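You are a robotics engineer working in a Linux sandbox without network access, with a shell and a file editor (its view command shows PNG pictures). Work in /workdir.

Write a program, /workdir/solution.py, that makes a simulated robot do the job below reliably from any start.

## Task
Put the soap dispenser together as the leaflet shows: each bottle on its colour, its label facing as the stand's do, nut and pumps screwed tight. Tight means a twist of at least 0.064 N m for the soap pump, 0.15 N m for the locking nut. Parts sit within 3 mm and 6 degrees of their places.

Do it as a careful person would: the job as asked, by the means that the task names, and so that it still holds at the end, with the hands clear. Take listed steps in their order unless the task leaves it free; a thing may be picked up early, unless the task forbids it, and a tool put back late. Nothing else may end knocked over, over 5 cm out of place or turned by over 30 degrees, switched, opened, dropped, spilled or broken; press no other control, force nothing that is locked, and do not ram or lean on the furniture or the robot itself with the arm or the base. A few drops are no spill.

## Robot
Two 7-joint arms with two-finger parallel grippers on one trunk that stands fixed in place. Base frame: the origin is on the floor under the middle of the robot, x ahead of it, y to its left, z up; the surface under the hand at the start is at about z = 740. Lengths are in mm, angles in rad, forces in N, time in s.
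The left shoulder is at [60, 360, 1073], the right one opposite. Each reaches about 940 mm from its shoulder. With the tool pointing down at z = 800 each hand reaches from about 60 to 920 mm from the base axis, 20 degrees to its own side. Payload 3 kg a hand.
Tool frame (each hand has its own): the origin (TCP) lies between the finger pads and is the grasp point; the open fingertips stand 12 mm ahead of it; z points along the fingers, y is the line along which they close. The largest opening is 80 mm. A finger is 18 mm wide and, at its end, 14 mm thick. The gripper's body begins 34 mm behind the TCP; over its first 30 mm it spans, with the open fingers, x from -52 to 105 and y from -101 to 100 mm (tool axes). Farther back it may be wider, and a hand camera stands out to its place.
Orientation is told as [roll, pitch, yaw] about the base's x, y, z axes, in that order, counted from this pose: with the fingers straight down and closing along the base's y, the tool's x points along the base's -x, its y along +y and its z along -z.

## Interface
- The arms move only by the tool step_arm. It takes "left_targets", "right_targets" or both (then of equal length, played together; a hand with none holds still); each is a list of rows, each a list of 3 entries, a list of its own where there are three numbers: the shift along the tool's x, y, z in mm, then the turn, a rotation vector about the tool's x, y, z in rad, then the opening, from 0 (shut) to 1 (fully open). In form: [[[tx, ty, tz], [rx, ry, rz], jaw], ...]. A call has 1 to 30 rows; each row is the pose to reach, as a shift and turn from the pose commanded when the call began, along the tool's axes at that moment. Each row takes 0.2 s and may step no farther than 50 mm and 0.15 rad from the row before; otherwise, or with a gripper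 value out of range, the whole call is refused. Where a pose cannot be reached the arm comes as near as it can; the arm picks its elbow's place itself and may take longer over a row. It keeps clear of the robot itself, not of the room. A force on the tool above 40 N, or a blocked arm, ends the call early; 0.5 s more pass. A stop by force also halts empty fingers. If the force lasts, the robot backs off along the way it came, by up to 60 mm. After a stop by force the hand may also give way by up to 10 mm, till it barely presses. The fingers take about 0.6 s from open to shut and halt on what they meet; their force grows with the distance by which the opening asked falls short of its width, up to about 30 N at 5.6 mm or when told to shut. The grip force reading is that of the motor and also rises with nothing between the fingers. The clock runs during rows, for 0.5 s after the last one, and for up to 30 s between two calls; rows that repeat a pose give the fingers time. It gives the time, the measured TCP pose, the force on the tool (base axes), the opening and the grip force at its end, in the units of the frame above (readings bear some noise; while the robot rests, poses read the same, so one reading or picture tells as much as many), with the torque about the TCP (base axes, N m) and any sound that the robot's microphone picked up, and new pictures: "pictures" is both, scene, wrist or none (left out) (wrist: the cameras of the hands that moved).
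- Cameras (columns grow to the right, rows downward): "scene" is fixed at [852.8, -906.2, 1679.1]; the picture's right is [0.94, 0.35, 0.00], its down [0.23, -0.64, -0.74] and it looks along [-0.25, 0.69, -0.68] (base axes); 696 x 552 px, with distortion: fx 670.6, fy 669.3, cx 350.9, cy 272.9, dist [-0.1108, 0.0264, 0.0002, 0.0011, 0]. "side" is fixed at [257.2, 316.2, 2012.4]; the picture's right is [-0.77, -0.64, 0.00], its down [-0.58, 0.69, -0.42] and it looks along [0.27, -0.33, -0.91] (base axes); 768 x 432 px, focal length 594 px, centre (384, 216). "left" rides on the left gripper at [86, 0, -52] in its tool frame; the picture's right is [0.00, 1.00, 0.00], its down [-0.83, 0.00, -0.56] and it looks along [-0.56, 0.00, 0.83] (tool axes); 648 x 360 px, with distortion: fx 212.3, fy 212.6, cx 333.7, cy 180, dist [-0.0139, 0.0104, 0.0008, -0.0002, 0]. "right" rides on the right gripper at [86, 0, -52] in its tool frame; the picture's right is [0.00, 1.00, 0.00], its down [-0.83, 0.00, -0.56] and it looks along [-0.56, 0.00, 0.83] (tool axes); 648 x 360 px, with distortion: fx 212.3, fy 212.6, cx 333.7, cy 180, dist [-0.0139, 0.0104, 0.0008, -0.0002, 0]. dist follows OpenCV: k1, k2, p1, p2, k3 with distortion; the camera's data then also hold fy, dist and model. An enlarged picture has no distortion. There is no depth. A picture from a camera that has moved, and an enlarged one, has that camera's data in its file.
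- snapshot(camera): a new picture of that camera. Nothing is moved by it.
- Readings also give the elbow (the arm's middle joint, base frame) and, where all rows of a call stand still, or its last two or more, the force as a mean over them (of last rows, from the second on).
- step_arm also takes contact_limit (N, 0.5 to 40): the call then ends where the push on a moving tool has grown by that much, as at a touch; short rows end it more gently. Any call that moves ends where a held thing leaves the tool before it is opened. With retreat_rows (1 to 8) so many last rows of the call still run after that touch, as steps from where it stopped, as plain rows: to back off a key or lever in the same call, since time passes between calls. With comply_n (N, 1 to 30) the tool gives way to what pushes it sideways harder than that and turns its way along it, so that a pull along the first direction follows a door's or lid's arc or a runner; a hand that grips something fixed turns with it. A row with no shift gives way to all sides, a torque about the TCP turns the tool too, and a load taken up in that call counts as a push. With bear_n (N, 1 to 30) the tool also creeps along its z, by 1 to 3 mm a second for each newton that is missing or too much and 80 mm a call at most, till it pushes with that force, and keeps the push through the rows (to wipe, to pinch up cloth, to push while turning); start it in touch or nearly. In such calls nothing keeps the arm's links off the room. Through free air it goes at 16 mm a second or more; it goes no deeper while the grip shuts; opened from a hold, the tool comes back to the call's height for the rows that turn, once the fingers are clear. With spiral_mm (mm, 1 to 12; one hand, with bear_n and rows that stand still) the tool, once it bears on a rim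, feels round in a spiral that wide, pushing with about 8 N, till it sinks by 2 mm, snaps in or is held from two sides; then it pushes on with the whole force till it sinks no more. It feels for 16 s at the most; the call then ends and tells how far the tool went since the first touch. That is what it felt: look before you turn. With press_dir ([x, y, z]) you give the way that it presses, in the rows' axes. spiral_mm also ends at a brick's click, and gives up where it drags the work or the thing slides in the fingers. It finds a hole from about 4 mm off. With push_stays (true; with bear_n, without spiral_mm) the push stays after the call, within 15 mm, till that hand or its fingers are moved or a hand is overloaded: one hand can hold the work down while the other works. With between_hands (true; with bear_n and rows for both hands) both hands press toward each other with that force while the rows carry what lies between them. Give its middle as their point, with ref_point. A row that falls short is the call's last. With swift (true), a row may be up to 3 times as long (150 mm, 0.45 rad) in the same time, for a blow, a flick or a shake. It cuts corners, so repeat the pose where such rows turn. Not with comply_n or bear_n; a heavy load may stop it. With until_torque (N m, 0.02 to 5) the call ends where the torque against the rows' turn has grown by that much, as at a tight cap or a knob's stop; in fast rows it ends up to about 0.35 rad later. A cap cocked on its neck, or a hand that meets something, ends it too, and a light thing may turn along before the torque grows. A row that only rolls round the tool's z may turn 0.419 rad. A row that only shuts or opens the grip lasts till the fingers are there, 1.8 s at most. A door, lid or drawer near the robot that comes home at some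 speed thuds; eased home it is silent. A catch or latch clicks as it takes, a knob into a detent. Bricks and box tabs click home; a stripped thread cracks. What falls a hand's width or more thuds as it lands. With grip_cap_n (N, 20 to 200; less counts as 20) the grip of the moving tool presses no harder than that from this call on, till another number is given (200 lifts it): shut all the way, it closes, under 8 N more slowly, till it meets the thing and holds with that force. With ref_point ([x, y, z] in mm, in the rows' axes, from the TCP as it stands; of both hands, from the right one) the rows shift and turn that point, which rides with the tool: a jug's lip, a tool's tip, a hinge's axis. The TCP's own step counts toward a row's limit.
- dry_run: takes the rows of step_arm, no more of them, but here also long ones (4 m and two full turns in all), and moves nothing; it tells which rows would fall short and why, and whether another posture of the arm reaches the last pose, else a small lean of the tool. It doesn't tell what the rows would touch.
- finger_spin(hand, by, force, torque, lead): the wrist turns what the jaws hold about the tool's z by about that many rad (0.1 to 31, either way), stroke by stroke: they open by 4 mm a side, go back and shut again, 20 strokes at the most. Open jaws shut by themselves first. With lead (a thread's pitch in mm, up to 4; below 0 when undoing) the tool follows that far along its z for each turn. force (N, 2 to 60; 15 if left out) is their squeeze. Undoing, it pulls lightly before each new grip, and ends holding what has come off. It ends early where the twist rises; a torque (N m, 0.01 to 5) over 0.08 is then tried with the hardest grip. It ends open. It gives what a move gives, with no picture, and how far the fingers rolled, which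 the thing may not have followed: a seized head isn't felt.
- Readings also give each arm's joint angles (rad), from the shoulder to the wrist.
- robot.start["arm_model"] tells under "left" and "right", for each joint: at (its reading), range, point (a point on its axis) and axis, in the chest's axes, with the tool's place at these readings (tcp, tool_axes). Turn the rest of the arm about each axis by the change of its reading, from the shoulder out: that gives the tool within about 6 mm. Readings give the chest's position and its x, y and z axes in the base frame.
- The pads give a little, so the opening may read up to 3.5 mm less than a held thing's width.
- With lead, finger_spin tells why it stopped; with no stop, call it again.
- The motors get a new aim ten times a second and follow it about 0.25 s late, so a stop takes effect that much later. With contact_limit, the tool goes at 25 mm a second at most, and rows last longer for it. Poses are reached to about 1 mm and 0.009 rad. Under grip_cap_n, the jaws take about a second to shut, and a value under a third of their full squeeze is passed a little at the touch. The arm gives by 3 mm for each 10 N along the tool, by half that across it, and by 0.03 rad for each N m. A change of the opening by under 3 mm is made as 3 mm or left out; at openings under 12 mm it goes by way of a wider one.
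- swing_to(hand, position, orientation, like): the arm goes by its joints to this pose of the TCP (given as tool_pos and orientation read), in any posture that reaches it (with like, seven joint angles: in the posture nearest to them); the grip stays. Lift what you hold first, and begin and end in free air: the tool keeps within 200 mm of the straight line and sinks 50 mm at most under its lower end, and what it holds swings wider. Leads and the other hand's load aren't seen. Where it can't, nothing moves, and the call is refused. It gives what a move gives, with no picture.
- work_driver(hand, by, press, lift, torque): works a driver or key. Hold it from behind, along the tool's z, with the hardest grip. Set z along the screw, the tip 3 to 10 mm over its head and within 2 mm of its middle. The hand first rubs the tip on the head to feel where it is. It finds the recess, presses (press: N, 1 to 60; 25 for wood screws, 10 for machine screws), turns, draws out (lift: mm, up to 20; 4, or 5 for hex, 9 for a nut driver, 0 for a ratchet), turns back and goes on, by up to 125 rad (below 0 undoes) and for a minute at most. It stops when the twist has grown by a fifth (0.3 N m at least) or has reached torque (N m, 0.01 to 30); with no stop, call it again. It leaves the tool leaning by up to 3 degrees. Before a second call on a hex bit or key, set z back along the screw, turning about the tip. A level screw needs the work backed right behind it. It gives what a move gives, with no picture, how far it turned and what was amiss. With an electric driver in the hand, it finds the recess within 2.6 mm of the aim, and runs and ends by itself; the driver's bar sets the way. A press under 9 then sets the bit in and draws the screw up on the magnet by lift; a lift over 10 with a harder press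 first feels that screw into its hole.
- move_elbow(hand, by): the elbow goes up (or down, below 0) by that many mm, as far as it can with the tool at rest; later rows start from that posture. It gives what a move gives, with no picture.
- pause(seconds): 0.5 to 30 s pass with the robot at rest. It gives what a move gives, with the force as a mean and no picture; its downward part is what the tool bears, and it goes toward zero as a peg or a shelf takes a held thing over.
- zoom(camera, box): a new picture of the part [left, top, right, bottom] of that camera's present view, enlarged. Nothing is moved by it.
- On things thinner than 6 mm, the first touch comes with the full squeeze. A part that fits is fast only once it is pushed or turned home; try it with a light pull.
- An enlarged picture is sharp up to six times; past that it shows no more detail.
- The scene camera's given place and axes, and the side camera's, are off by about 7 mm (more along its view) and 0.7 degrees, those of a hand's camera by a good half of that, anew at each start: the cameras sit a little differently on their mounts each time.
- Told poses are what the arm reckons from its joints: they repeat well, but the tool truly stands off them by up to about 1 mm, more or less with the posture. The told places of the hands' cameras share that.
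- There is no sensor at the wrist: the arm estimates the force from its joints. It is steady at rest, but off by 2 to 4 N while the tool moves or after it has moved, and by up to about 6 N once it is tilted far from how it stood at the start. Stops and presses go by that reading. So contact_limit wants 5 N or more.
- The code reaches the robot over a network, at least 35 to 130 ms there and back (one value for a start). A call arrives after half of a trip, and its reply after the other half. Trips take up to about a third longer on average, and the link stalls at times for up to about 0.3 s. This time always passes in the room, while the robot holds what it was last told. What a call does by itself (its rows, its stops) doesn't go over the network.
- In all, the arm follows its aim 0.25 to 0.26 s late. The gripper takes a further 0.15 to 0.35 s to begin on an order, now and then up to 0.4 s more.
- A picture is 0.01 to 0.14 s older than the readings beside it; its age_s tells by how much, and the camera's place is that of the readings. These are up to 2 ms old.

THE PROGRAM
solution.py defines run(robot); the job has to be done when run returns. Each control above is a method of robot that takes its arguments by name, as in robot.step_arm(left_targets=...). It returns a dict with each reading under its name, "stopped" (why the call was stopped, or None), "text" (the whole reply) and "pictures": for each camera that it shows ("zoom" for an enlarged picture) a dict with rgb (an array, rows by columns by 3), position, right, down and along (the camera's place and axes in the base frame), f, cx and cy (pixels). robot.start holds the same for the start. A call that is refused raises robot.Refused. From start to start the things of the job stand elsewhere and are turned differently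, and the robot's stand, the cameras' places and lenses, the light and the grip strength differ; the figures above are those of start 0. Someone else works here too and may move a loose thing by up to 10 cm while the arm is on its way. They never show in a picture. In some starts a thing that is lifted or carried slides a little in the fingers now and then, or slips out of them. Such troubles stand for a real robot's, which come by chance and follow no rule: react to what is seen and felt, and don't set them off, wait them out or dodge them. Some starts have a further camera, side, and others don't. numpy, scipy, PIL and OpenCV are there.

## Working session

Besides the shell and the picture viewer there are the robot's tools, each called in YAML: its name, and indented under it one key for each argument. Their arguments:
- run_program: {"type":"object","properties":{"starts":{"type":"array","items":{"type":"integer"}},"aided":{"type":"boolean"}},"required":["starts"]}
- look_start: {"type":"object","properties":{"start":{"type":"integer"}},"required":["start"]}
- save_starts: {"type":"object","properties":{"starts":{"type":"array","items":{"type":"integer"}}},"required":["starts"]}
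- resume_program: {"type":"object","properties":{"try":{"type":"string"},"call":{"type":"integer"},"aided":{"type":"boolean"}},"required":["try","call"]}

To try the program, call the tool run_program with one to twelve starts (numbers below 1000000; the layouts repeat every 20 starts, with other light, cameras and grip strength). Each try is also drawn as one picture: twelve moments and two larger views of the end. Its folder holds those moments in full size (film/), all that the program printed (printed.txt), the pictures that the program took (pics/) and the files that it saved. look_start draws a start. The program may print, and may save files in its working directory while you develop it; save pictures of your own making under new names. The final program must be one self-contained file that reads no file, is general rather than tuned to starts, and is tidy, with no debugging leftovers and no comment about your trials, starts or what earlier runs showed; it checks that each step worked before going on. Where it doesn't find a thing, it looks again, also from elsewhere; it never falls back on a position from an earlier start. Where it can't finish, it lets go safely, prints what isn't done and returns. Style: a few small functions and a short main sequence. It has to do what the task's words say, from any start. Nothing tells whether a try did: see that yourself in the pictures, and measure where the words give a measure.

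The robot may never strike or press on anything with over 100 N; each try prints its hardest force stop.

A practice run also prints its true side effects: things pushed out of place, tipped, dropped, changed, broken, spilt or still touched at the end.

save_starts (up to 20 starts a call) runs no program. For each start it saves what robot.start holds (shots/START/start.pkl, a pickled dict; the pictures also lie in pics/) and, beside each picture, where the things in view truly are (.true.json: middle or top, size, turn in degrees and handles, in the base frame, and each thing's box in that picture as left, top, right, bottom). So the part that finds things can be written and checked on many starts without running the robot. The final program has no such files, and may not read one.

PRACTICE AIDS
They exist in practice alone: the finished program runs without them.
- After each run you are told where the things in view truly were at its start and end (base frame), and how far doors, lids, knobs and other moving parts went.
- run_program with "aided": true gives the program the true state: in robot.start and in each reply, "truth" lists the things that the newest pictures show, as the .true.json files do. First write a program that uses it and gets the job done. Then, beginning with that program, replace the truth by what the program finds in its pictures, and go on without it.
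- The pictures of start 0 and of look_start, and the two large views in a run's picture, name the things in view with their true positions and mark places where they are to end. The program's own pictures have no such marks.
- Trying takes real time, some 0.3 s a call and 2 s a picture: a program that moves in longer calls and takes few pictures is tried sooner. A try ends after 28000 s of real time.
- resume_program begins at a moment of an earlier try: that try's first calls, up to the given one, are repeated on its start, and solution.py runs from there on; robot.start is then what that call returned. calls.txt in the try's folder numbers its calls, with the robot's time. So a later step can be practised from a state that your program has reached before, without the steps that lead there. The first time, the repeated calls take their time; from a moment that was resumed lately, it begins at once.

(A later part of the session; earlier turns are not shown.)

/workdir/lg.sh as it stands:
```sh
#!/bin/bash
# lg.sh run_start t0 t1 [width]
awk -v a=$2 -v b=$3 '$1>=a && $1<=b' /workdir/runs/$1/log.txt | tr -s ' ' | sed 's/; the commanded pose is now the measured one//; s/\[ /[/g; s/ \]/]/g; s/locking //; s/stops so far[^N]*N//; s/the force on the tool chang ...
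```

```bash
cd /workdir && ./lg.sh 034_start4 881 915 200 | grep -v "^[0-9]* \. "; sed -n 130,262p src/c_vision.py
```

```text
881 spot nut True 0.26 [628.6 -218.3 759.6] tilt8 yaw3 cpu 2.7
881 orient [628.6 -218.3 759.6] tilt8 yaw3 sure 0.92
881 plan nut fit 24 cpu 0.2 None
881 plan nut stage 48 cpu 1.1 right w24 tilt12>8 off[1.3 9. 0.8 8. -4.4 -4.7] cost 29.1 to [395.1 339.5 747.5] tilt0 yaw123
890 refit close_in nut v [302] share 0.54 [628.5 -218.4 760.3] tilt7 yaw4 d[-0.1 -0.1 0.7] r[1.7 2.9 0.7] TRUE [630.0, -217.0, 759.0] y-72 t0
894 refit close_in nut v [302, 303] share 0.47 [628.9 -218.1 760.3] tilt0 yaw7 d[0.4 0.3 0.] r[5.8 -4.7 3.1] TRUE [630.0, -217.0, 759.0] y-72 t0
896 INSTALL nut False
896 plan nut fit 24 cpu 0.4 None
896 plan nut stage 48 cpu 1.6 right w24 tilt13>8 off[-1.1 9. -2.9 8. 2.1 -2.8] cost 18.7 to [395.1 339.5 747.5] tilt0 yaw127
900 refit close_in nut v [304] share 0.49 [628.9 -218.2 760.3] tilt0 yaw11 d[0. -0.1 0.] r[0. 0. 3.5] TRUE [630.0, -217.0, 759.0] y-72 t0
903 refit close_in nut v [304, 305] share 0.51 [628.9 -218.2 760.3] tilt0 yaw15 d[-0. 0. 0.] r[-0. -0. 3.7] TRUE [630.0, -217.0, 759.0] y-72 t0
905 INSTALL nut False
905 plan nut fit 24 cpu 0.3 None
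905 plan nut stage 48 cpu 1.8 right w24 tilt13>20 off[1.5 9. -0.5 8. -9.2 -5.4] cost 24.6 to [395.1 339.5 747.5] tilt0 yaw135
909 refit close_in nut v [306] share 0.48 [628.9 -218.2 760.3] tilt0 yaw18 d[0. 0. 0.] r[0. 0. 3.2] TRUE [630.0, -217.0, 759.0] y-72 t0
912 refit close_in nut v [306, 307] share 0.49 [628.9 -218.2 760.4] tilt0 yaw21 d[0. -0. 0.] r[0. -0. 3.] TRUE [630.0, -217.0, 759.0] y-72 t0
914 INSTALL nut False
914 MISHAP at the nut: stopped (right hand): the held thing left the tool
            found.extend(sure)
        values += np.linalg.solve(normal, pull)
        share = sum(found) / (len(found) + 10)
    return values, share


def calibrate(stand, views, arms, play, spread):
    """Fit the stand's place and each camera's place on its mount, within that play at the tool, to all pictures at once."""
    def mount(values, arm):
        own = values[..., 6 * arms.index(arm) + 6:]
        return nudged(arm.mount, own[..., :6], inverse(arm.camera @ arm.mount)[:3, 3])

    def placed(values, view):
        return nudged(stand, values[..., :6]), view.told @ mount(values, view.arm)

    slack = [5, 5, 0.02, 1e-5, 1e-5, 0.03] + [play, play, play, 0.01, 0.01, 0.01] * len(arms)
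    values, share = align(WORKPLACE, views, placed, slack, np.geomspace(spread, 0.4, 8 + spread))
    for arm in arms:
        arm.mount = mount(values, arm)
    return nudged(stand, values[:6]), share


def zero_on_pads(arm, views):
    """Shift a camera on its mount so that the pads of its open hand show where they are."""
    step, _ = align(PADS, views, lambda step, view: (view.tool, view.T @ pose(step)), (3, 3, 3), np.geomspace(3, 0.2, 10))
    arm.mount = arm.mount @ pose(step)


def fit(shape, T, views, others, slack=(5, 5, 5, 0.2, 0.2, 0.2), spreads=(3, 2, 2, 1.4, 1, 0.7, 0.5, 0.4)):
    """The pose near T that suits the pictures best, and the share of the edges that show there."""
    views = [view for view in views if view.sees(carry(T, shape.rims[0]), []).any()]
    values, share = align(shape, views, lambda step, view: (nudged(T, step, shape.middle), view.T), slack, spreads, others)
    return nudged(T, values, shape.middle), share


def shown(shape, T, views, others, spread=0.4):
    """The share of a shape's edges that show where this pose puts them."""
    return fit(shape, T, views, others, [1e-3] * 6, [spread])[1]


def by_mark(shape, T, views, others):
    """Of the poses with the same outline, the one whose mark shows best, and by how much it beats the next."""
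    mark, scores = shape.mark, []
    for turned in T @ mark.turns:
        total, count = 0, 0.3
        for view in views:
            squarely = unit(point(inverse(turned), view.T[:3, 3]) - mark.points.mean(0)) @ mark.facing
            if squarely > 0.2:
                inner, outer = (mark.tone(view.colours(carry(turned, points), others)) for points in (mark.points, mark.around))
                if len(inner) > 0.4 * len(mark.points) and len(outer) > 2:
                    contrast, weight = np.percentile(inner, 25) - np.percentile(outer, 75), squarely * (0.3 if view.wide else 1)
                    total, count = total + weight * ramp(contrast, 0, mark.contrast), count + weight
        scores.append(total / count)
    return T @ mark.turns[np.argmax(scores)], np.diff(np.sort(scores))[-1]


def by_nozzle(T, views, others):
    """A pump's pose, spun to where the edges of its nozzle show best."""
    views = [view for view in views if view.sees(carry(T, outline(rod(18, 111, 111))[0]), others).any()]
    shares = np.array([shown(NOZZLE, turned, views, others, 0.6) for turned in T @ NOZZLE.rests])
    best = NOZZLE.rests[shares.argmax()]
    offsets = turn_of(inverse(best) @ NOZZLE.rests)[:, 2]
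    return T @ best @ spun(Z, np.average(offsets, weights=(abs(offsets) < 0.25) * (shares ** 8 + 1e-12)))


def orient(shape, T, views, others):
    if shape is PUMP:
        return by_nozzle(T, views, others), 1
    return by_mark(shape, T, views, others) if shape.mark else (T, 1)


class Evidence:
    """What several views say about the look of points that no known body hides."""

    def __init__(self, views, bodies):
        self.bodies = bodies
        self.sights = [(view, inverse(view.T), view.depths(bodies)) for view in views if view.wide]

    def at(self, look, points):
        total, count, listed = 0, 0, points.reshape(-1, 3)
        for view, T, depths in self.sights:
            local = carry(T, listed)
            pixels = view.project(local)
            seen = view.shows(pixels)
            column, row = (pixels.T * seen + 0.5).astype(int)
            seen &= local[:, 2] < depths[row // 4, column // 4]
            total, count = total + seen * view.likeness[look][row, column].astype(np.float32), count + seen
        total[count == 0] = -3 * (distance(listed[count == 0], self.bodies) < 0)
        return (total / (count + 1.5)).reshape(points.shape[:-1])

    def of(self, shape, T):
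        return np.mean([self.at(look, carry(T, points)).mean(-1) for look, points in shape.looks.items()], 0)


def apart(points, scores, gap, count):
    """Indices of the best points, none within gap of a better one."""
    order, chosen = np.argsort(-scores)[:20000], []
    while len(order) and len(chosen) < count:
        chosen.append(order[0])
        order = order[length(points[order] - points[order[0]]) > gap]
    return chosen


def guesses(shape, evidence, spots, count=4):
    """The likeliest distinct poses of a shape whose middle is at one of the spots, by random hill climbing."""
    random = np.random.default_rng(0)
    spots = spots[apart(spots, evidence.at(next(iter(shape.looks)), spots), 7, 400 if shape.flat else 120)]
    T = (pose(spots)[:, None] @ shape.rests @ pose(np.negative(shape.middle))).reshape(-1, 4, 4)
    ends = np.vstack(list(shape.looks.values()))[[0, -1]]
    turn = 1 / length(ends - shape.middle).max()
    scale = np.array([1, 1, 0, 0, 0, turn] if shape.flat else [1, 1, 1, 1.5 * turn, 1.5 * turn, 1.5 * turn])
    score = evidence.of(shape, T)
    for keep, stride in ((60, 6), (30, 4), (16, 2.5), (8, 1.5), (count, 0.8)):
        T = T[apart(carry(T, ends).reshape(-1, 6), score, 22, keep)]
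        for _ in range(5):
            steps = random.normal(0, stride, (len(T), 16, 6)) * scale * np.linspace(0, 1, 16)[:, None]
            trials = nudged(T[:, None], steps, shape.middle)
            scores = evidence.of(shape, trials)
            T, score = trials[range(len(T)), scores.argmax(1)], scores.max(1)
    return T[np.argsort(-score)]


def find(shape, views, spots, others, last):
    """The best pose of a shape among the spots or at its last pose, and a score from -1 to 1."""
    evidence = Evidence(views, others)
    slack = (5, 5, 1, 0.003, 0.003, 0.1) if shape.flat else (3, 3, 3, 0.3, 0.3, 0.3)

    def best(poses):
        fits = [fit(shape, T, views, others, slack) for T in poses if T is not None]
        return max(((T, (evidence.of(shape, T) + 2 * share - 1) / 2) for T, share in fits), key=lambda found: found[1])

    T, score = best([*guesses(shape, evidence, spots), last])
    return best(pose(point(T, NUT.middle)) @ NUT.rests @ pose(np.negative(NUT.middle))) if shape is NUT else (T, score)
```

```bash
cd /workdir && cat src/a_geometry.py; sed -n 1,129p src/c_vision.py; cat ed.py
```

```text
"""Assemble the soap dispenser: bottles, locking bar, nut, pumps. Lengths in mm, angles in rad."""
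from contextlib import suppress
from dataclasses import dataclass, field, replace
from functools import cached_property
from itertools import permutations
from typing import Callable

import cv2
import numpy as np
from scipy import ndimage
from scipy.spatial.transform import Rotation

# ---------------------------------------------------------------- geometry

X, Y, Z = np.eye(3)


def pose(at=(0, 0, 0), turn=(0, 0, 0)):
    """4x4 poses from positions and rotation vectors; both may be batches."""
    at, turn = np.broadcast_arrays(np.array(at, float), np.array(turn, float))
    T = np.zeros(at.shape[:-1] + (4, 4))
    T[..., :3, :3] = Rotation.from_rotvec(turn.reshape(-1, 3).copy()).as_matrix().reshape(at.shape + (3,))
    T[..., :3, 3], T[..., 3, 3] = at, 1
    return T


def spun(axis, angle):
    return pose(turn=np.multiply.outer(angle, axis))


def inverse(T):
    return np.linalg.inv(T)


def turn_of(R):
    return Rotation.from_matrix(R[..., :3, :3]).as_rotvec()


def carry(T, points):
    return points @ np.swapaxes(T[..., :3, :3], -1, -2) + T[..., None, :3, 3]


def point(T, local):
    return T[..., :3, :3] @ np.array(local, float) + T[..., :3, 3]


def nudged(T, step, pivot=(0, 0, 0)):
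    """T shifted and turned (base axes) about a point of its own."""
    middle = point(T, pivot)
    return pose(middle + step[..., :3], step[..., 3:]) @ pose(-middle) @ T


def wrapped(angle):
    return (angle + np.pi) % (2 * np.pi) - np.pi


def length(v):
    return np.linalg.norm(v, axis=-1)


def unit(v):
    return v / np.maximum(length(v), 1e-9)[..., None]


def block(a, b, z0, z1, x=0, y=0, r=0):
    """An upright prism of half widths a and b, its upright edges rounded by r."""
    return x, y, z0, z1, a, b, r


def rod(r, z0, z1, x=0, y=0):
    return block(r, r, z0, z1, x, y, r)


def distance(points, bodies):
    """Signed distance from points to the nearest of the bodies, each a pose and its prisms."""
    best = np.full(points.shape[:-1], 1e3, np.float32)
    for T, prisms in bodies:
        px, py, pz = np.moveaxis(((points - T[:3, 3]) @ T[:3, :3]).astype(np.float32), -1, 0).copy()
        for x, y, z0, z1, a, b, r in prisms:
            u, v = abs(px - x) - (a - r), abs(py - y) - (b - r)
            side = np.sqrt(u.clip(0) ** 2 + v.clip(0) ** 2) + np.maximum(u, v).clip(None, 0) - r
            end = np.maximum(z0 - pz, pz - z1)
            gap = np.sqrt(side.clip(0) ** 2 + end.clip(0) ** 2) + np.maximum(side, end).clip(None, 0)
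            best = np.minimum(best, gap)
    return best


def first_hit(origin, rays, bodies, grow=-0.7):
    """How many ray lengths from the origin each ray meets one of the bodies."""
    best = np.full(len(rays), np.inf, np.float32)
    for T, prisms in bodies:
        x, y, z0, z1, a, b, r = np.float32(prisms).T[..., None]
        ox, oy, oz = np.float32((origin - T[:3, 3]) @ T[:3, :3])
        dx, dy, dz = np.float32(T[:3, :3].T @ rays.T + 1e-7)
        near, far, inset = 0, np.inf, 0.3 * r * (r < a) - grow
        for start, way, half in ((x - ox, dx, a - inset), (y - oy, dy, b - inset), ((z0 + z1) / 2 - oz, dz, (z1 - z0) / 2 + grow)):
            middle, reach = start / way, half / abs(way)
            near, far = np.maximum(near, middle - reach), np.minimum(far, middle + reach)
        flat = dx ** 2 + dy ** 2
        middle = ((x - ox) * dx + (y - oy) * dy) / flat
        square = (np.where(r < a, a + b, r + grow) ** 2 - ((x - ox) * dy - (y - oy) * dx) ** 2 / flat) / flat
        reach = np.sqrt(np.maximum(square, 0))
        near, far = np.maximum(near, middle - reach), np.minimum(far, middle + reach)
        best = np.minimum(best, np.where((near < far) & (near > 0), near, np.inf).min(0))
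    return best


# ---------------------------------------------------------------- seeing

def ramp(value, no, yes):
    return np.clip(2 * (value - no) / (yes - no) - 1, -1, 1)


def disc(size):
    return cv2.getStructuringElement(cv2.MORPH_ELLIPSE, (size, size))


def blot(grey):
    """How much darker a patch is than what lies round it on all sides."""
    grey = cv2.morphologyEx(np.minimum(grey, -0.4), cv2.MORPH_OPEN, disc(5))
    lines = np.ones((1, 61)), np.ones((61, 1)), np.eye(43), np.eye(43)[::-1]
    return np.sort([cv2.morphologyEx(grey, cv2.MORPH_CLOSE, np.uint8(line)) for line in lines], 0)[:2].mean(0) - grey


def told_pose(picture):
    return pose(picture["position"], turn_of(np.c_[picture["right"], picture["down"], picture["along"]]))


class View:
    """An enlarged picture from a hand's camera."""

    def __init__(self, picture, arm, wide):
        self.rgb, self.arm, self.hand, self.wide = picture["rgb"], arm, arm.bodies(), wide
        self.f, self.centre = picture["f"], np.array([picture["cx"], picture["cy"]]) - 0.5
        self.told, self.tool = told_pose(picture), arm.T

    @property
    def T(self):
        return self.told @ self.arm.mount

    def project(self, local):
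        return self.f * local[..., :2] / np.maximum(local[..., 2:], 1) + self.centre

    def shows(self, pixels):
        inside = (pixels > 1) & (pixels < np.array(self.rgb.shape[1::-1]) - 2)
        return inside[..., 0] & inside[..., 1]

    def sees(self, points, bodies):
        eye = self.T[:3, 3]
        seen = self.shows(self.project(carry(inverse(self.T), points)))
        if seen.any():
            seen[seen] = first_hit(eye, points[seen] - eye, [*bodies, *self.hand]) > 1
        return seen

    def has_in_sight(self, shape, T, others):
        return self.sees(carry(T, shape.rims[0]), [(T, shape.solids), *others]).mean() > 0.12

    def colours(self, points, bodies):
        pixels = self.project(carry(inverse(self.T), points[self.sees(points, bodies)]))
        return self.rgb[tuple(np.round(pixels).astype(int).T[::-1])].astype(float)

    @cached_property
    def likeness(self):
        """For each look, how much each pixel has it, from -1 to 1. The pale table top serves as white."""
        rgb = cv2.GaussianBlur(self.rgb.astype(np.float32), (0, 0), 0.8) + 1
        palest = rgb.min(2)
        low, high = np.percentile(palest, (65, 92))
        rgb /= np.median(rgb[(palest >= low) & (palest <= high)], axis=0)
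        hue, strength, value = cv2.split(cv2.cvtColor(rgb, cv2.COLOR_RGB2HSV))
        grey = np.log(rgb.mean(2))

        def tinted(first, last, least):
            return np.minimum(ramp(np.minimum(hue - first, last - hue), -3, 3), ramp(strength, least - 0.08, least + 0.08))

        looks = {colour: tinted(*bounds) for colour, bounds in HUES.items()}
        streak = np.minimum(ramp(cv2.morphologyEx(grey, cv2.MORPH_TOPHAT, disc(9)), 0.03, 0.2), ramp(strength, 0.36, 0.26))
        looks.update(
            paint=np.max(list(looks.values()), 0), wood=tinted(20, 40, 0.35), plain=ramp(strength, 0.25, 0.08),
            brass=cv2.morphologyEx(tinted(33, 55, 0.35), cv2.MORPH_CLOSE, disc(7)),
            paper=np.minimum(tinted(10, 50, 0.16), ramp(strength, 0.5, 0.4)),
            dark=np.minimum(ramp(blot(grey), 0, 0.45), ramp(strength, 0.55, 0.4)),
            streak=cv2.dilate(np.minimum(streak, ramp(value, 0.3, 0.6)), disc(3)),
            edge=ramp(cv2.morphologyEx(grey, cv2.MORPH_GRADIENT, disc(5)), 0.05, 0.3))
        return {look: cv2.GaussianBlur(image, (0, 0), 1).astype(np.float16) for look, image in looks.items()}

    def depths(self, bodies):
        """The depth of the known bodies at every fourth pixel; what lies beyond them all is left out."""
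        rows, columns = (np.arange(2, size, 4) for size in self.rgb.shape[:2])
        rays = (grid(columns, rows, self.f) - (*self.centre, 0)) / self.f @ self.T[:3, :3].T
        depths = first_hit(self.T[:3, 3], rays, [*bodies, *self.hand], 0.5).reshape(len(columns), -1).T
        return np.nan_to_num(depths, posinf=0) if bodies else depths

    def edges_near(self, pixels, across, spread, shading):
        """How far across each contour point an edge lies, and how sure that is."""
        stride = max(0.5, spread / 4)
        steps = stride * np.arange(-14, 15)
        (left, top), (right, bottom) = np.maximum(0, [pixels.min(0) - 18 * stride, pixels.max(0) + 18 * stride]).astype(int)
        image = cv2.GaussianBlur(np.sqrt(np.float32(self.rgb[top:bottom, left:right])), (0, 0), max(0.7, stride))
        lines = pixels[:, None] - (left, top) + steps[:, None] * across[:, None]
        beside = (1 + stride) * across[:, None, ::-1] * (1, -1)
        profile = sum(cv2.remap(image, np.float32(lines + k * beside), None, cv2.INTER_LINEAR, None, cv2.BORDER_REPLICATE)
                      for k in (-1, 0, 1)) / 3
        change = profile[:, 4:] - profile[:, :-4]
        grey = change.mean(2, keepdims=True)
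        energy = length(2 * (change - grey) + shading * grey) ** 2
        peak = (energy[:, 1:-1] >= energy[:, 2:]) & (energy[:, 1:-1] > energy[:, :-2])
        strength = peak * (energy / (energy + 4))[:, 1:-1] * np.exp(-0.5 * (steps[3:-3] / spread) ** 2)
        total = strength.sum(1)
        return strength @ steps[3:-3] / (total + 1e-9), total / (total + 0.15)


def align(shape, views, placed, slack, spreads, others=()):
    """Least-squares values, each within about its slack, that lay the shape's edges on the pictures' edges.

    placed(values, view) gives the poses of the shape and the camera. Also tells the share of edges that show.
    """
    values, share = np.zeros(len(slack)), 0
    for spread in spreads:
        normal, pull, found = np.diag(1 / np.square(slack)), -values / np.square(slack), []
        for view in views:
            T, camera = np.broadcast_arrays(*placed(values + 1e-4 * np.eye(len(slack) + 1)[:, 1:], view))
            relative, eye = inverse(camera) @ T, camera[0, :3, 3]
            points, tangents = shape.contour(point(inverse(T[0]), eye))
            seen = view.sees(carry(view.T @ relative[0], points), [(view.T @ relative[0], shape.solids), *others])
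            if seen.sum() < 8:
                continue
            local = carry(relative, points[seen])
            pixels = view.project(local)
            across = unit(view.project(local[0] + 0.1 * tangents[seen] @ relative[0, :3, :3].T) - pixels[0])[:, ::-1] * (1, -1)
            sigma = max(1.0, spread * view.f / np.median(local[0, :, 2]))
            offset, sure = view.edges_near(pixels[0], across, sigma, shape.shading)
            slope = ((pixels[1:] - pixels[0]) * across).sum(2) / 1e-4
            normal += slope * sure @ slope.T / sigma ** 2
            pull += slope * sure @ offset / sigma ** 2
def sub(f,a,b):
    import glob
    f=glob.glob('/workdir/src/'+f+'_*.py')[0] if len(f)==1 else f
    s=open(f).read();assert a in s,(f,a);open(f,'w').write(s.replace(a,b))
def between(f,a,b,new):
    import glob
    f=glob.glob('/workdir/src/'+f+'_*.py')[0];s=open(f).read();i=s.index(a);j=s.index(b,i) if b else len(s);open(f,'w').write(s[:i]+new+s[j:])
```

```bash
cd /workdir && cat src/b_parts.py src/d_arm.py; cat mock.py
```

```text
# ---------------------------------------------------------------- the parts' drawings

def outline(*prisms, step=6):
    """Points round the ends of prisms, and the tangents there."""
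    points, tangents = [], []
    for x, y, z0, z1, a, b, r in prisms:
        if r == a:
            angle = np.linspace(0, 2 * np.pi, max(6, int(6.3 * r / step)), endpoint=False)
            along = np.c_[-np.sin(angle), np.cos(angle), 0 * angle]
            ring = r * np.cross(along, Z)
        else:
            sides = [(s * way + side * out, way) for way, half, out in ((X, a - r, b * Y), (Y, b - r, a * X))
                     for side in (-1, 1) for s in np.linspace(-half, half, min(int(2 * half / step), 20) + 3)[1:-1]]
            ring, along = map(np.array, zip(*sides))
        for z in {z0, z1}:
            points.append(ring + (x, y, z))
            tangents.append(along)
    return np.vstack(points), np.vstack(tangents)


def grid(*axes):
    return np.stack(np.meshgrid(*axes, indexing="ij"), -1).reshape(-1, len(axes)).astype(float)


def attitudes(yaws, tilts=0, rolls=0):
    """All combinations of these angles (degrees) as poses."""
    return pose(turn=Rotation.from_euler("ZYZ", grid(yaws, tilts, rolls), degrees=True).as_rotvec())


def darkness(rgb):
    return -np.log(rgb.max(1) + 8)


def greyness(rgb):
    return -np.log(np.ptp(np.log(rgb + 8), axis=1) + 0.1)


@dataclass
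class Mark:
    """What tells apart the attitudes in which a part has the same outline."""
    facing: np.ndarray
    points: np.ndarray
    around: np.ndarray
    tone: Callable          # what the points have more of than their surroundings
    contrast: float         # and by how much
    turns: np.ndarray


@dataclass(eq=False)
class Shape:
    solids: list            # prisms that fill it
    edges: list             # prisms whose edges show; those of no height are lines on it
    looks: dict = None      # points of it by what they look like
    middle: tuple = (0, 0, 0)   # a point that has the first of these looks
    rests: np.ndarray = None    # attitudes in which it may be found
    flat: bool = False      # whether it only ever turns about the vertical
    shading: float = 1.0    # how much brightness counts beside colour at its edges
    crisp: float = 0.4      # the share of its edges that show, at least, where it truly is
    mark: Mark = None

    def __post_init__(self):
        self.rims, self.hull = outline(*self.edges, step=2.5), outline(*self.solids)[0]

    def joined(self, other, T):
        """This shape with another one standing upright in it at T."""
        def placed(prisms):
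            return [(*point(T, (x, y, z0)), T[2, 3] + z1, *sizes) for x, y, z0, z1, *sizes in prisms]

        return replace(self, solids=self.solids + placed(other.solids), edges=self.edges + placed(other.edges),
                       looks=self.looks | {look: carry(T, points) for look, points in other.looks.items()})

    def contour(self, eye):
        """Edge points and their tangents as seen from the eye, all in the part's frame."""
        points, tangents = [self.rims[0]], [self.rims[1]]
        for x, y, z0, z1, a, b, r in self.edges:
            heights = np.outer(np.linspace(z0, z1, min(int(z1 - z0) // 2, 20) + 2)[1:-1], Z)
            corners = np.array([(x + i * (a - r), y + j * (b - r), 0) for i in (-1, 1) for j in (-1, 1)])
            bearing = np.cross(corners.mean(0) - eye, unit((corners - eye) * (1, 1, 0)))[:, 2]
            for side, corner in ((1, corners[bearing.argmax()]), (-1, corners[bearing.argmin()])):
                points.append(corner + side * r * unit(np.cross(Z, corner - eye)) + heights)
                tangents.append(0 * heights + Z)
        return np.vstack(points), np.vstack(tangents)


HUES = {"yellow": (34, 55, 0.45), "blue": (185, 215, 0.3), "green": (68, 115, 0.25)}
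PLACES = (62, 0, -62)
ROUND = np.arange(0, 360, 15)

POSTS = [rod(6, 10, 111.4, y=118), rod(6, 10, 111.4, y=-118), rod(3, 111.4, 125, y=-118)]
GROUND = [block(400, 640, -300, -10.6, -55), block(150, 290, -11, 0, -30)]
RACK = Shape(
    solids=[block(95, 18, 0, 78, -5, -215)],
    edges=[block(95, 18, 78, 78, -5, -215), *(rod(3.6, 78, 78, x, -215) for x in (-75, -5, 65))],
    looks={"wood": grid(np.arange(-90, 90, 17), (-226, -204), 78)})
STAND = Shape(
    solids=[block(40, 135, 0, 10), rod(3, 111, 120, y=118), *POSTS, *(block(2, 88, 10, 30, x) for x in (-24, 24)),
            *(block(24, 2, 10, 30, y=y + wall) for y in PLACES for wall in (-24, 24))],
    edges=[block(40, 135, 10, 10), *POSTS, *(rod(15, 11, 11, y=y) for y in PLACES)],
    middle=(0, 0, 11), rests=attitudes(np.arange(-60, 61, 5)), flat=True, crisp=0.3,
    looks={"paint": grid((0, 6, 11), np.add.outer(PLACES, (-8, 0, 8)).ravel(), 11),
           "plain": grid((-10, 5, 20), (-104, -84, -40, -22, 22, 40, 84, 104), 11)})
WORKPLACE = STAND.joined(RACK, pose())
LEAFLET = Shape(
    solids=[block(3, 211, 0, 308, 2)], edges=[block(0.5, 210, 0, 306)],
    middle=(0, 0, 15), rests=attitudes(np.arange(-15, 16, 3), 30), flat=True,
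    looks={"paper": np.r_[grid(0, np.arange(-200, 201, 40), 14), grid(0, (-203, 203), np.arange(20, 120, 12))],
           "plain": np.r_[grid(-9, np.arange(-200, 201, 40), 0), grid(0, (-220, 220), np.arange(5, 50, 5))]})
BAR_TOP = [block(25.6, 132, 15, 15), *(rod(13, 15, 15, y=y) for y in PLACES)]
BAR = Shape(
    solids=[block(26, 132, 0, 15)], edges=[*BAR_TOP, *(rod(4, 15, 15, y=y) for y in (-118, 118))],
    middle=(13, 0, 15), rests=attitudes(np.arange(0, 180, 5)), flat=True, crisp=0.6,
    looks={"edge": outline(*BAR_TOP, step=14)[0]})
NECK = rod(11, 100, 121)
LABEL = Mark(-X, grid(-21, (-12, -4, 4, 12), (40, 52, 66, 70, 74)), grid(-21, (-12, -4, 4, 12), (84, 87, 90)),
             greyness, 0.7, attitudes(ROUND[::6]))
BOTTLES = {colour: Shape(
    solids=[block(21, 21, 0, 99, r=3), NECK], edges=[block(20.5, 20.5, 3, 99, r=4), NECK, rod(8, 121, 121)],
    middle=(0, 0, 50), rests=attitudes(ROUND, (0, 90)), shading=0.6, mark=LABEL,
    looks={colour: np.r_[grid((-17, 17), (-17, 17), np.arange(5, 96, 15)), grid((-5, 5), (-5, 5), (10, 90, 116))]})
    for colour in HUES}
BORE = Mark(-Z, outline(rod(1.5, 0, 0))[0], outline(rod(5, 0, 0), rod(8, 0, 0), step=3)[0],
            darkness, 0.2, np.array([pose(), pose(15 * Z, np.pi * X)]))
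NUT = Shape(
    solids=[rod(12.2, 0, 15), rod(7, 15, 17)], edges=[rod(12.1, 0, 15)], middle=(0, 0, 7.5), shading=0.15, mark=BORE,
    rests=np.r_[attitudes(0), attitudes(ROUND[::4], 40), attitudes(ROUND[:12:2], 90)],
    looks={"brass": outline(rod(9, 3, 12))[0]})
PUMP_SOLIDS = [rod(2.5, 0, 75), rod(15, 75, 94.3), rod(3.8, 94.3, 106.4), rod(10.4, 106.4, 116), block(6, 4, 109, 115, -16)]
PUMP = Shape(
    solids=PUMP_SOLIDS, edges=PUMP_SOLIDS[:-1], middle=(0, 0, 85), rests=attitudes(ROUND, (10, 90)),
    looks={"dark": outline(rod(12, 78, 92), rod(8, 109, 113), step=9)[0], "streak": grid(0, 0, np.arange(64, 0, -4))})
NOZZLE = Shape(solids=PUMP_SOLIDS, edges=PUMP_SOLIDS[-1:], middle=(0, 0, 111), rests=attitudes(np.arange(0, 360, 6)))

PAD_SOLIDS = [block(8.7, 4.6, -5.6, 8.7, y=y) for y in (-44.9, 44.9)]
PADS = Shape(solids=PAD_SOLIDS, edges=PAD_SOLIDS)
HAND = [block(20, 101, -108, -34), block(11, 15, -80, -45, -41), block(14, 12, -82, -48, 94), block(35, 12, -125, -66, 55),
        rod(44, -280, -107), block(24, 101, -150, -100)]


def fingers(opening):
    return [block(a, b, z0, z1, y=side * (opening / 2 + y)) for side in (-1, 1)
            for a, b, z0, z1, y in ((9, 7, -6, 12, 7), (9.5, 6, -16, -4, 13), (10.5, 9, -34, -15, 16))]


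# ---------------------------------------------------------------- kinematics

class Chain:
    """Forward and inverse kinematics of one arm, for batches of postures."""

    def __init__(self, model, chest):
        self.zero = np.array(model["at"])
        self.low, self.high = np.array(model["range"]).T
        self.points = carry(chest, np.array(model["point"] + [model["tcp"]]))
        self.axes = unit(np.array(model["axis"])) @ chest[:3, :3].T
        self.tool = chest[:3, :3] @ Rotation.from_matrix(np.array(model["tool_axes"]).T).as_matrix()

    def forward(self, q):
        """The tool's poses, and the joints' points and axes."""
        R, at = np.tile(np.eye(3), (len(q), 1, 1)), np.tile(self.points[0], (len(q), 1))
        points, axes = [], []
        for axis, link, angle in zip(self.axes, np.diff(self.points, axis=0), (q - self.zero).T[..., None, None]):
            points.append(at)
            axes.append(R @ axis)
            K = np.cross(np.eye(3), axis)
            R = R @ (np.eye(3) + np.sin(angle) * K + (1 - np.cos(angle)) * (K @ K))
            at = at + R @ link
        T = np.tile(np.eye(4), (len(q), 1, 1))
        T[:, :3, :3], T[:, :3, 3] = R @ self.tool, at
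        return T, np.stack(points, 1), np.stack(axes, 1)

    def follow(self, q, goals, steps=8, relax=0.0):
        """The postures that q leads to at the goals, and their room to the joints' ends (below 0: out of reach)."""
        low = np.maximum(self.low, [-9, -9, -9, 0.62, -9, -9, -9])
        high = np.minimum(self.high, [9, 9, 9, 9, 9, 2.6, 9])
        for step in range(steps + 1):
            T, points, axes = self.forward(q)
            turn = np.cross(T[:, :3, :3], goals[:, :3, :3], axis=1).sum(2) / 2
            facing = (T[:, :3, :3] * goals[:, :3, :3]).sum((1, 2)) > 1
            error = np.c_[(goals[:, :3, 3] - T[:, :3, 3]) / 300, np.where(facing[:, None], turn, unit(turn))]
            if step == steps:
                return q, np.where(length(error) < 0.004, np.minimum(q - low, high - q).min(1), -length(error))
            J = np.concatenate([np.cross(axes, T[:, None, :3, 3] - points) / 300, axes], 2)
            ease = np.exp(3 * (low - q)) - np.exp(3 * (q - high)) - 0.15 * q * [0, 0, 1, 0, 0.3, 0, 0]
            ease *= relax * (step < steps - 4)
            error -= np.einsum("nji,nj->ni", J, ease)
            move = ease + (J @ np.linalg.solve(np.swapaxes(J, 1, 2) @ J + 0.003 * np.eye(6), error[..., None]))[..., 0]
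            q = np.clip(q + move / np.maximum(1, abs(move).max(1) / 0.5)[:, None], low, high)

    def solve(self, goals):
        """A roomy, elbow-up posture for each goal."""
        way = goals[:, :3, 3] - 150 * goals[:, :3, 2] - self.points[0]
        bearing, sense = np.arctan2(way[:, 1], way[:, 0]), self.axes[0, 2]
        heading = np.arctan2(-goals[:, 1, 0] - goals[:, 0, 1], goals[:, 1, 1] - goals[:, 0, 0])
        middle = (self.low[6] + self.high[6]) / 2
        seed = np.tile([0, 0.3, 0, 2.0, 0, 0.9, 0.0], (len(goals), 1))
        seed[:, 0] = sense * bearing
        seed[:, 6] = middle + wrapped(sense * (bearing - heading) - middle)
        q, room = self.follow(seed, goals, 20, 0.5)
        for elbow in (0.9, -0.9):
            cramped = np.flatnonzero(room < 0.3)
            other, more = self.follow(seed[cramped] + [elbow, 0.3, -elbow, 0, 0, 0, 0], goals[cramped], 20, 0.5)
            better = more > room[cramped]
            q[cramped[better]], room[cramped[better]] = other[better], more[better]
        return q, room

    def wound(self, q):
        """How far the wrist stands clockwise of the middle of its range."""
        return (q[..., 6] - (self.low[6] + self.high[6]) / 2) * (self.axes[6] @ self.tool[:, 2])

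    def forearm(self, q):
        """Points from the elbow to the wrist."""
        points = self.forward(q)[1]
        return np.linspace(points[:, 3], points[:, 4], 6, axis=1)
"""kinematic mock: perfect perception, tests planning logic"""
import os
os.environ['OPENBLAS_NUM_THREADS']='1'
import time,sys,pickle,glob,traceback
for f in sorted(glob.glob('src/[a-h]_*.py')): exec(compile(open(f).read(),f,'exec'))
np.set_printoptions(suppress=True,linewidth=200,precision=1)
F=pickle.load(open('found.pkl','rb'));W={}
class Robot:
    class Refused(Exception): pass
    def __init__(s,k):
        s.start=pickle.load(open(f'shots/{k}/start.pkl','rb'));s.t=0
        s.ch={n:Chain(s.start['arm_model'][n],pose(s.start['chest position'])) for n in('left','right')}
        s.q={n:np.array(s.start[n+'_joint angles']) for n in s.ch};s.w={n:80 for n in s.ch};s.tz=0
    def reply(s,stopped=None):
        r=dict(stopped=stopped,text='',time_s=s.t)
        for n in s.ch:
            T=s.ch[n].forward(s.q[n][None])[0][0]
            r.update({n+'_tool_pos':T[:3,3],n+'_orientation':Rotation.from_matrix((T@DOWN)[:3,:3]).as_euler('xyz'),n+'_joint angles':s.q[n],n+'_grip_width':s.w[n],n+'_torque':[0,0,s.tz],n+'_contact_force':[0,0,0]})
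        return r
    def swing_to(s,hand,position,orientation,like):
        b=W['b'];a=b.arms[hand=='right']
        q,room=s.ch[hand].follow(np.array([like]),(pose(position,Rotation.from_euler('xyz',orientation).as_rotvec())@DOWN)[None],20)
        if room[0]<0: raise s.Refused('reach')
        T=s.ch[hand].forward(np.linspace(s.q[hand],q[0],30))[0];P=T[:,:3,3]
        r=risk(*a.balls(T),b.bodies(*[W.get('p')]*bool(a.load))+b.arms[hand=='left'].bodies()).max()
        u=unit(P[-1]-P[0]);dev=length(np.cross(P-P[0],u)).max();sink=min(P[0,2],P[-1,2])-P[:,2].min()
        if r>20 or dev>200 or sink>50: W['o']+=f' SWING(r{r:.0f},d{dev:.0f},s{sink:.0f})'
        s.q[hand]=q[0];s.t+=3;return s.reply()
    def step_arm(s,left_targets=None,right_targets=None,**k):
        n='left' if left_targets else 'right';rows=left_targets or right_targets;T0=s.ch[n].forward(s.q[n][None])[0][0];s.t+=.7
        assert len(rows)<=30
        if 'contact_limit' in k and s.w[n] and rows[0][2]==0: rows=rows[:-1] or rows
        for sh,tu,j in rows:
            T=T0@pose(sh,tu);q,room=s.ch[n].follow(s.q[n][None],T[None],5);s.q[n]=q[0];s.t+=.2
            w=j*80 or W['w'];s.t+=1.*(w!=s.w[n]);s.w[n]=w
            if j: s.tz=0
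            if len(rows)==1 and abs(tu[2]-.06)<1e-6: s.tz=.4
        if room[0]<-.01: W['o']+=f' SHORT({-room[0]*300:.0f})'
        return s.reply()
    def finger_spin(s,hand,by,torque,force): s.w[hand]=38;return s.reply('the twist at the wrist rose to the torque asked for')
    def zoom(s,camera,box):
        W['pics']+=1;return dict(s.reply(),pictures={'zoom':s.start['pictures'][camera]})
def survey(s):
    W['b']=s;L=W['L'];s.board=L[0].copy();s.board[2,3]=BOARD;s.stand.T=s.board;s.stand.lost=False
    for t,T in zip(s.things[1:],L[1:]): t.T=s.grounded(t,T);t.lost=False
    list(s.stations());return []
Bench.survey=survey
Evidence.at=lambda s,c,p:-abs(p[:,1]-W['b'].board[1,3]-PLACES[list(HUES).index(c)])
def align(shape,views,placed,slack,*a): return np.zeros(len(slack)),.7
def fit(shape,T,*a): return T,.7
def orient(shape,T,*a): return T,1
def spot(s,t,*a): W['o']+=' SEARCH'*t.lost;t.lost=False;return True
Bench.spot=spot
_take,_screw,_withdraw=take,screw,withdraw
def take(b,p,arm,g,*a):
    W.update(w=g.width,p=p);W['o']+=f' {p.name.replace("locking ","")[:2]}:{arm.name[0]}{g.width:.0f}/{np.degrees(np.arccos(-(p.T@g.taking)[2,2].clip(-1,1))):.0f}'+'*'*int(g.off[0]!=0);return _take(b,p,arm,g,*a)
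def screw(b,p):
    seat=b.seat(p)
    W.update(w=THREADS[p.shape].width,seat=seat[2,3]+THREADS[p.shape].height,end=seat);W['o']+='|';return _screw(b,p)
def withdraw(b,p,*a):
    p.T=W.pop('end') if 'end' in W else b.grounded(p,p.T);return _withdraw(b,p,*a)
_push=push
def push(b,p,m):
    W['o']+=f' PUSH{m.arm.name[0]}{m.grip.opening:.0f}{(m.goal-p.T)[:2,3].round().astype(int).tolist()}c{m.cost:.0f}';return _push(b,p,m)
_mi=Mishap.__init__
def mi(s,*a): _mi(s,*a);W['o']+=f' MISHAP({a[0][:40]})'
Mishap.__init__=mi
def one(k):
    W.update(o=f'{k}',L=F[k%20],pics=0);r=Robot(k%20);t=time.time()
    if k>=20:
        rg=np.random.default_rng(k);W['L']=[pose([rg.choice([655,705,755])-F[k%20][0][0,3],rg.choice([-90,-40,10,60,110])-F[k%20][0][1,3],0])@T for T in F[k%20]];W['o']+=str(W['L'][0][:2,3])
    globals()['print']=lambda *a: W.update(o=W['o']+' '+a[0][:100]*('assembled' not in a[0]))
    try: run(r)
    except Exception: W['o']+=traceback.format_exc()[-700:]
    sys.stdout.write(W['o']+f' sim{r.t:.0f} pics{W["pics"]} cpu{time.time()-t:.0f}\n');sys.stdout.flush()
if __name__=='__main__':
    from multiprocessing import Pool
    Pool(2).map(one,[int(a) for a in sys.argv[1:]] or range(20),1)
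```

```bash
cd /workdir && grep -H "spot stand" runs/02[7-9]_*/log.txt runs/03*/log.txt | sed 's/runs.//; s/.log.txt//; s/cpu.*//; s/tilt0//; s/spot stand//' | tr -s ' ' | awk '{printf "%s | ", $1" "$2" "$3} END {print ""}'; grep -H "refit check_stand" runs/03[1-4]*/log.txt | sed 's/.*share \([0-9.]*\).*/\1/' | sort -n | awk '{a[NR]=$1} END {print NR, a[1], a[2], a[3], a[5], a[10], a[int(NR/2)]}'; grep -c "stand isn't where" runs/03[1-4]*/log.txt | grep -v ":0"
```

```text
027_start47:514 True 0.25 | 031_start60:850 True 0.2 | 031_start64:649 True 0.24 | 031_start67:553 True 0.28 | 034_start10:1178 True 0.17 | 034_start4:597 True 0.22 | 034_start9:1008 True 0.17 | 034_start9:1107 True 0.17 | 034_start9:1203 True 0.18 | 034_start9:1301 True 0.17 | 034_start9:1399 True 0.17 | 034_start9:1496 True 0.17 | 034_start9:1588 True 0.18 | 034_start9:1687 True 0.17 | 034_start9:1788 True 0.17 | 
862 0.0 0.25 0.3 0.34 0.41 0.69
```

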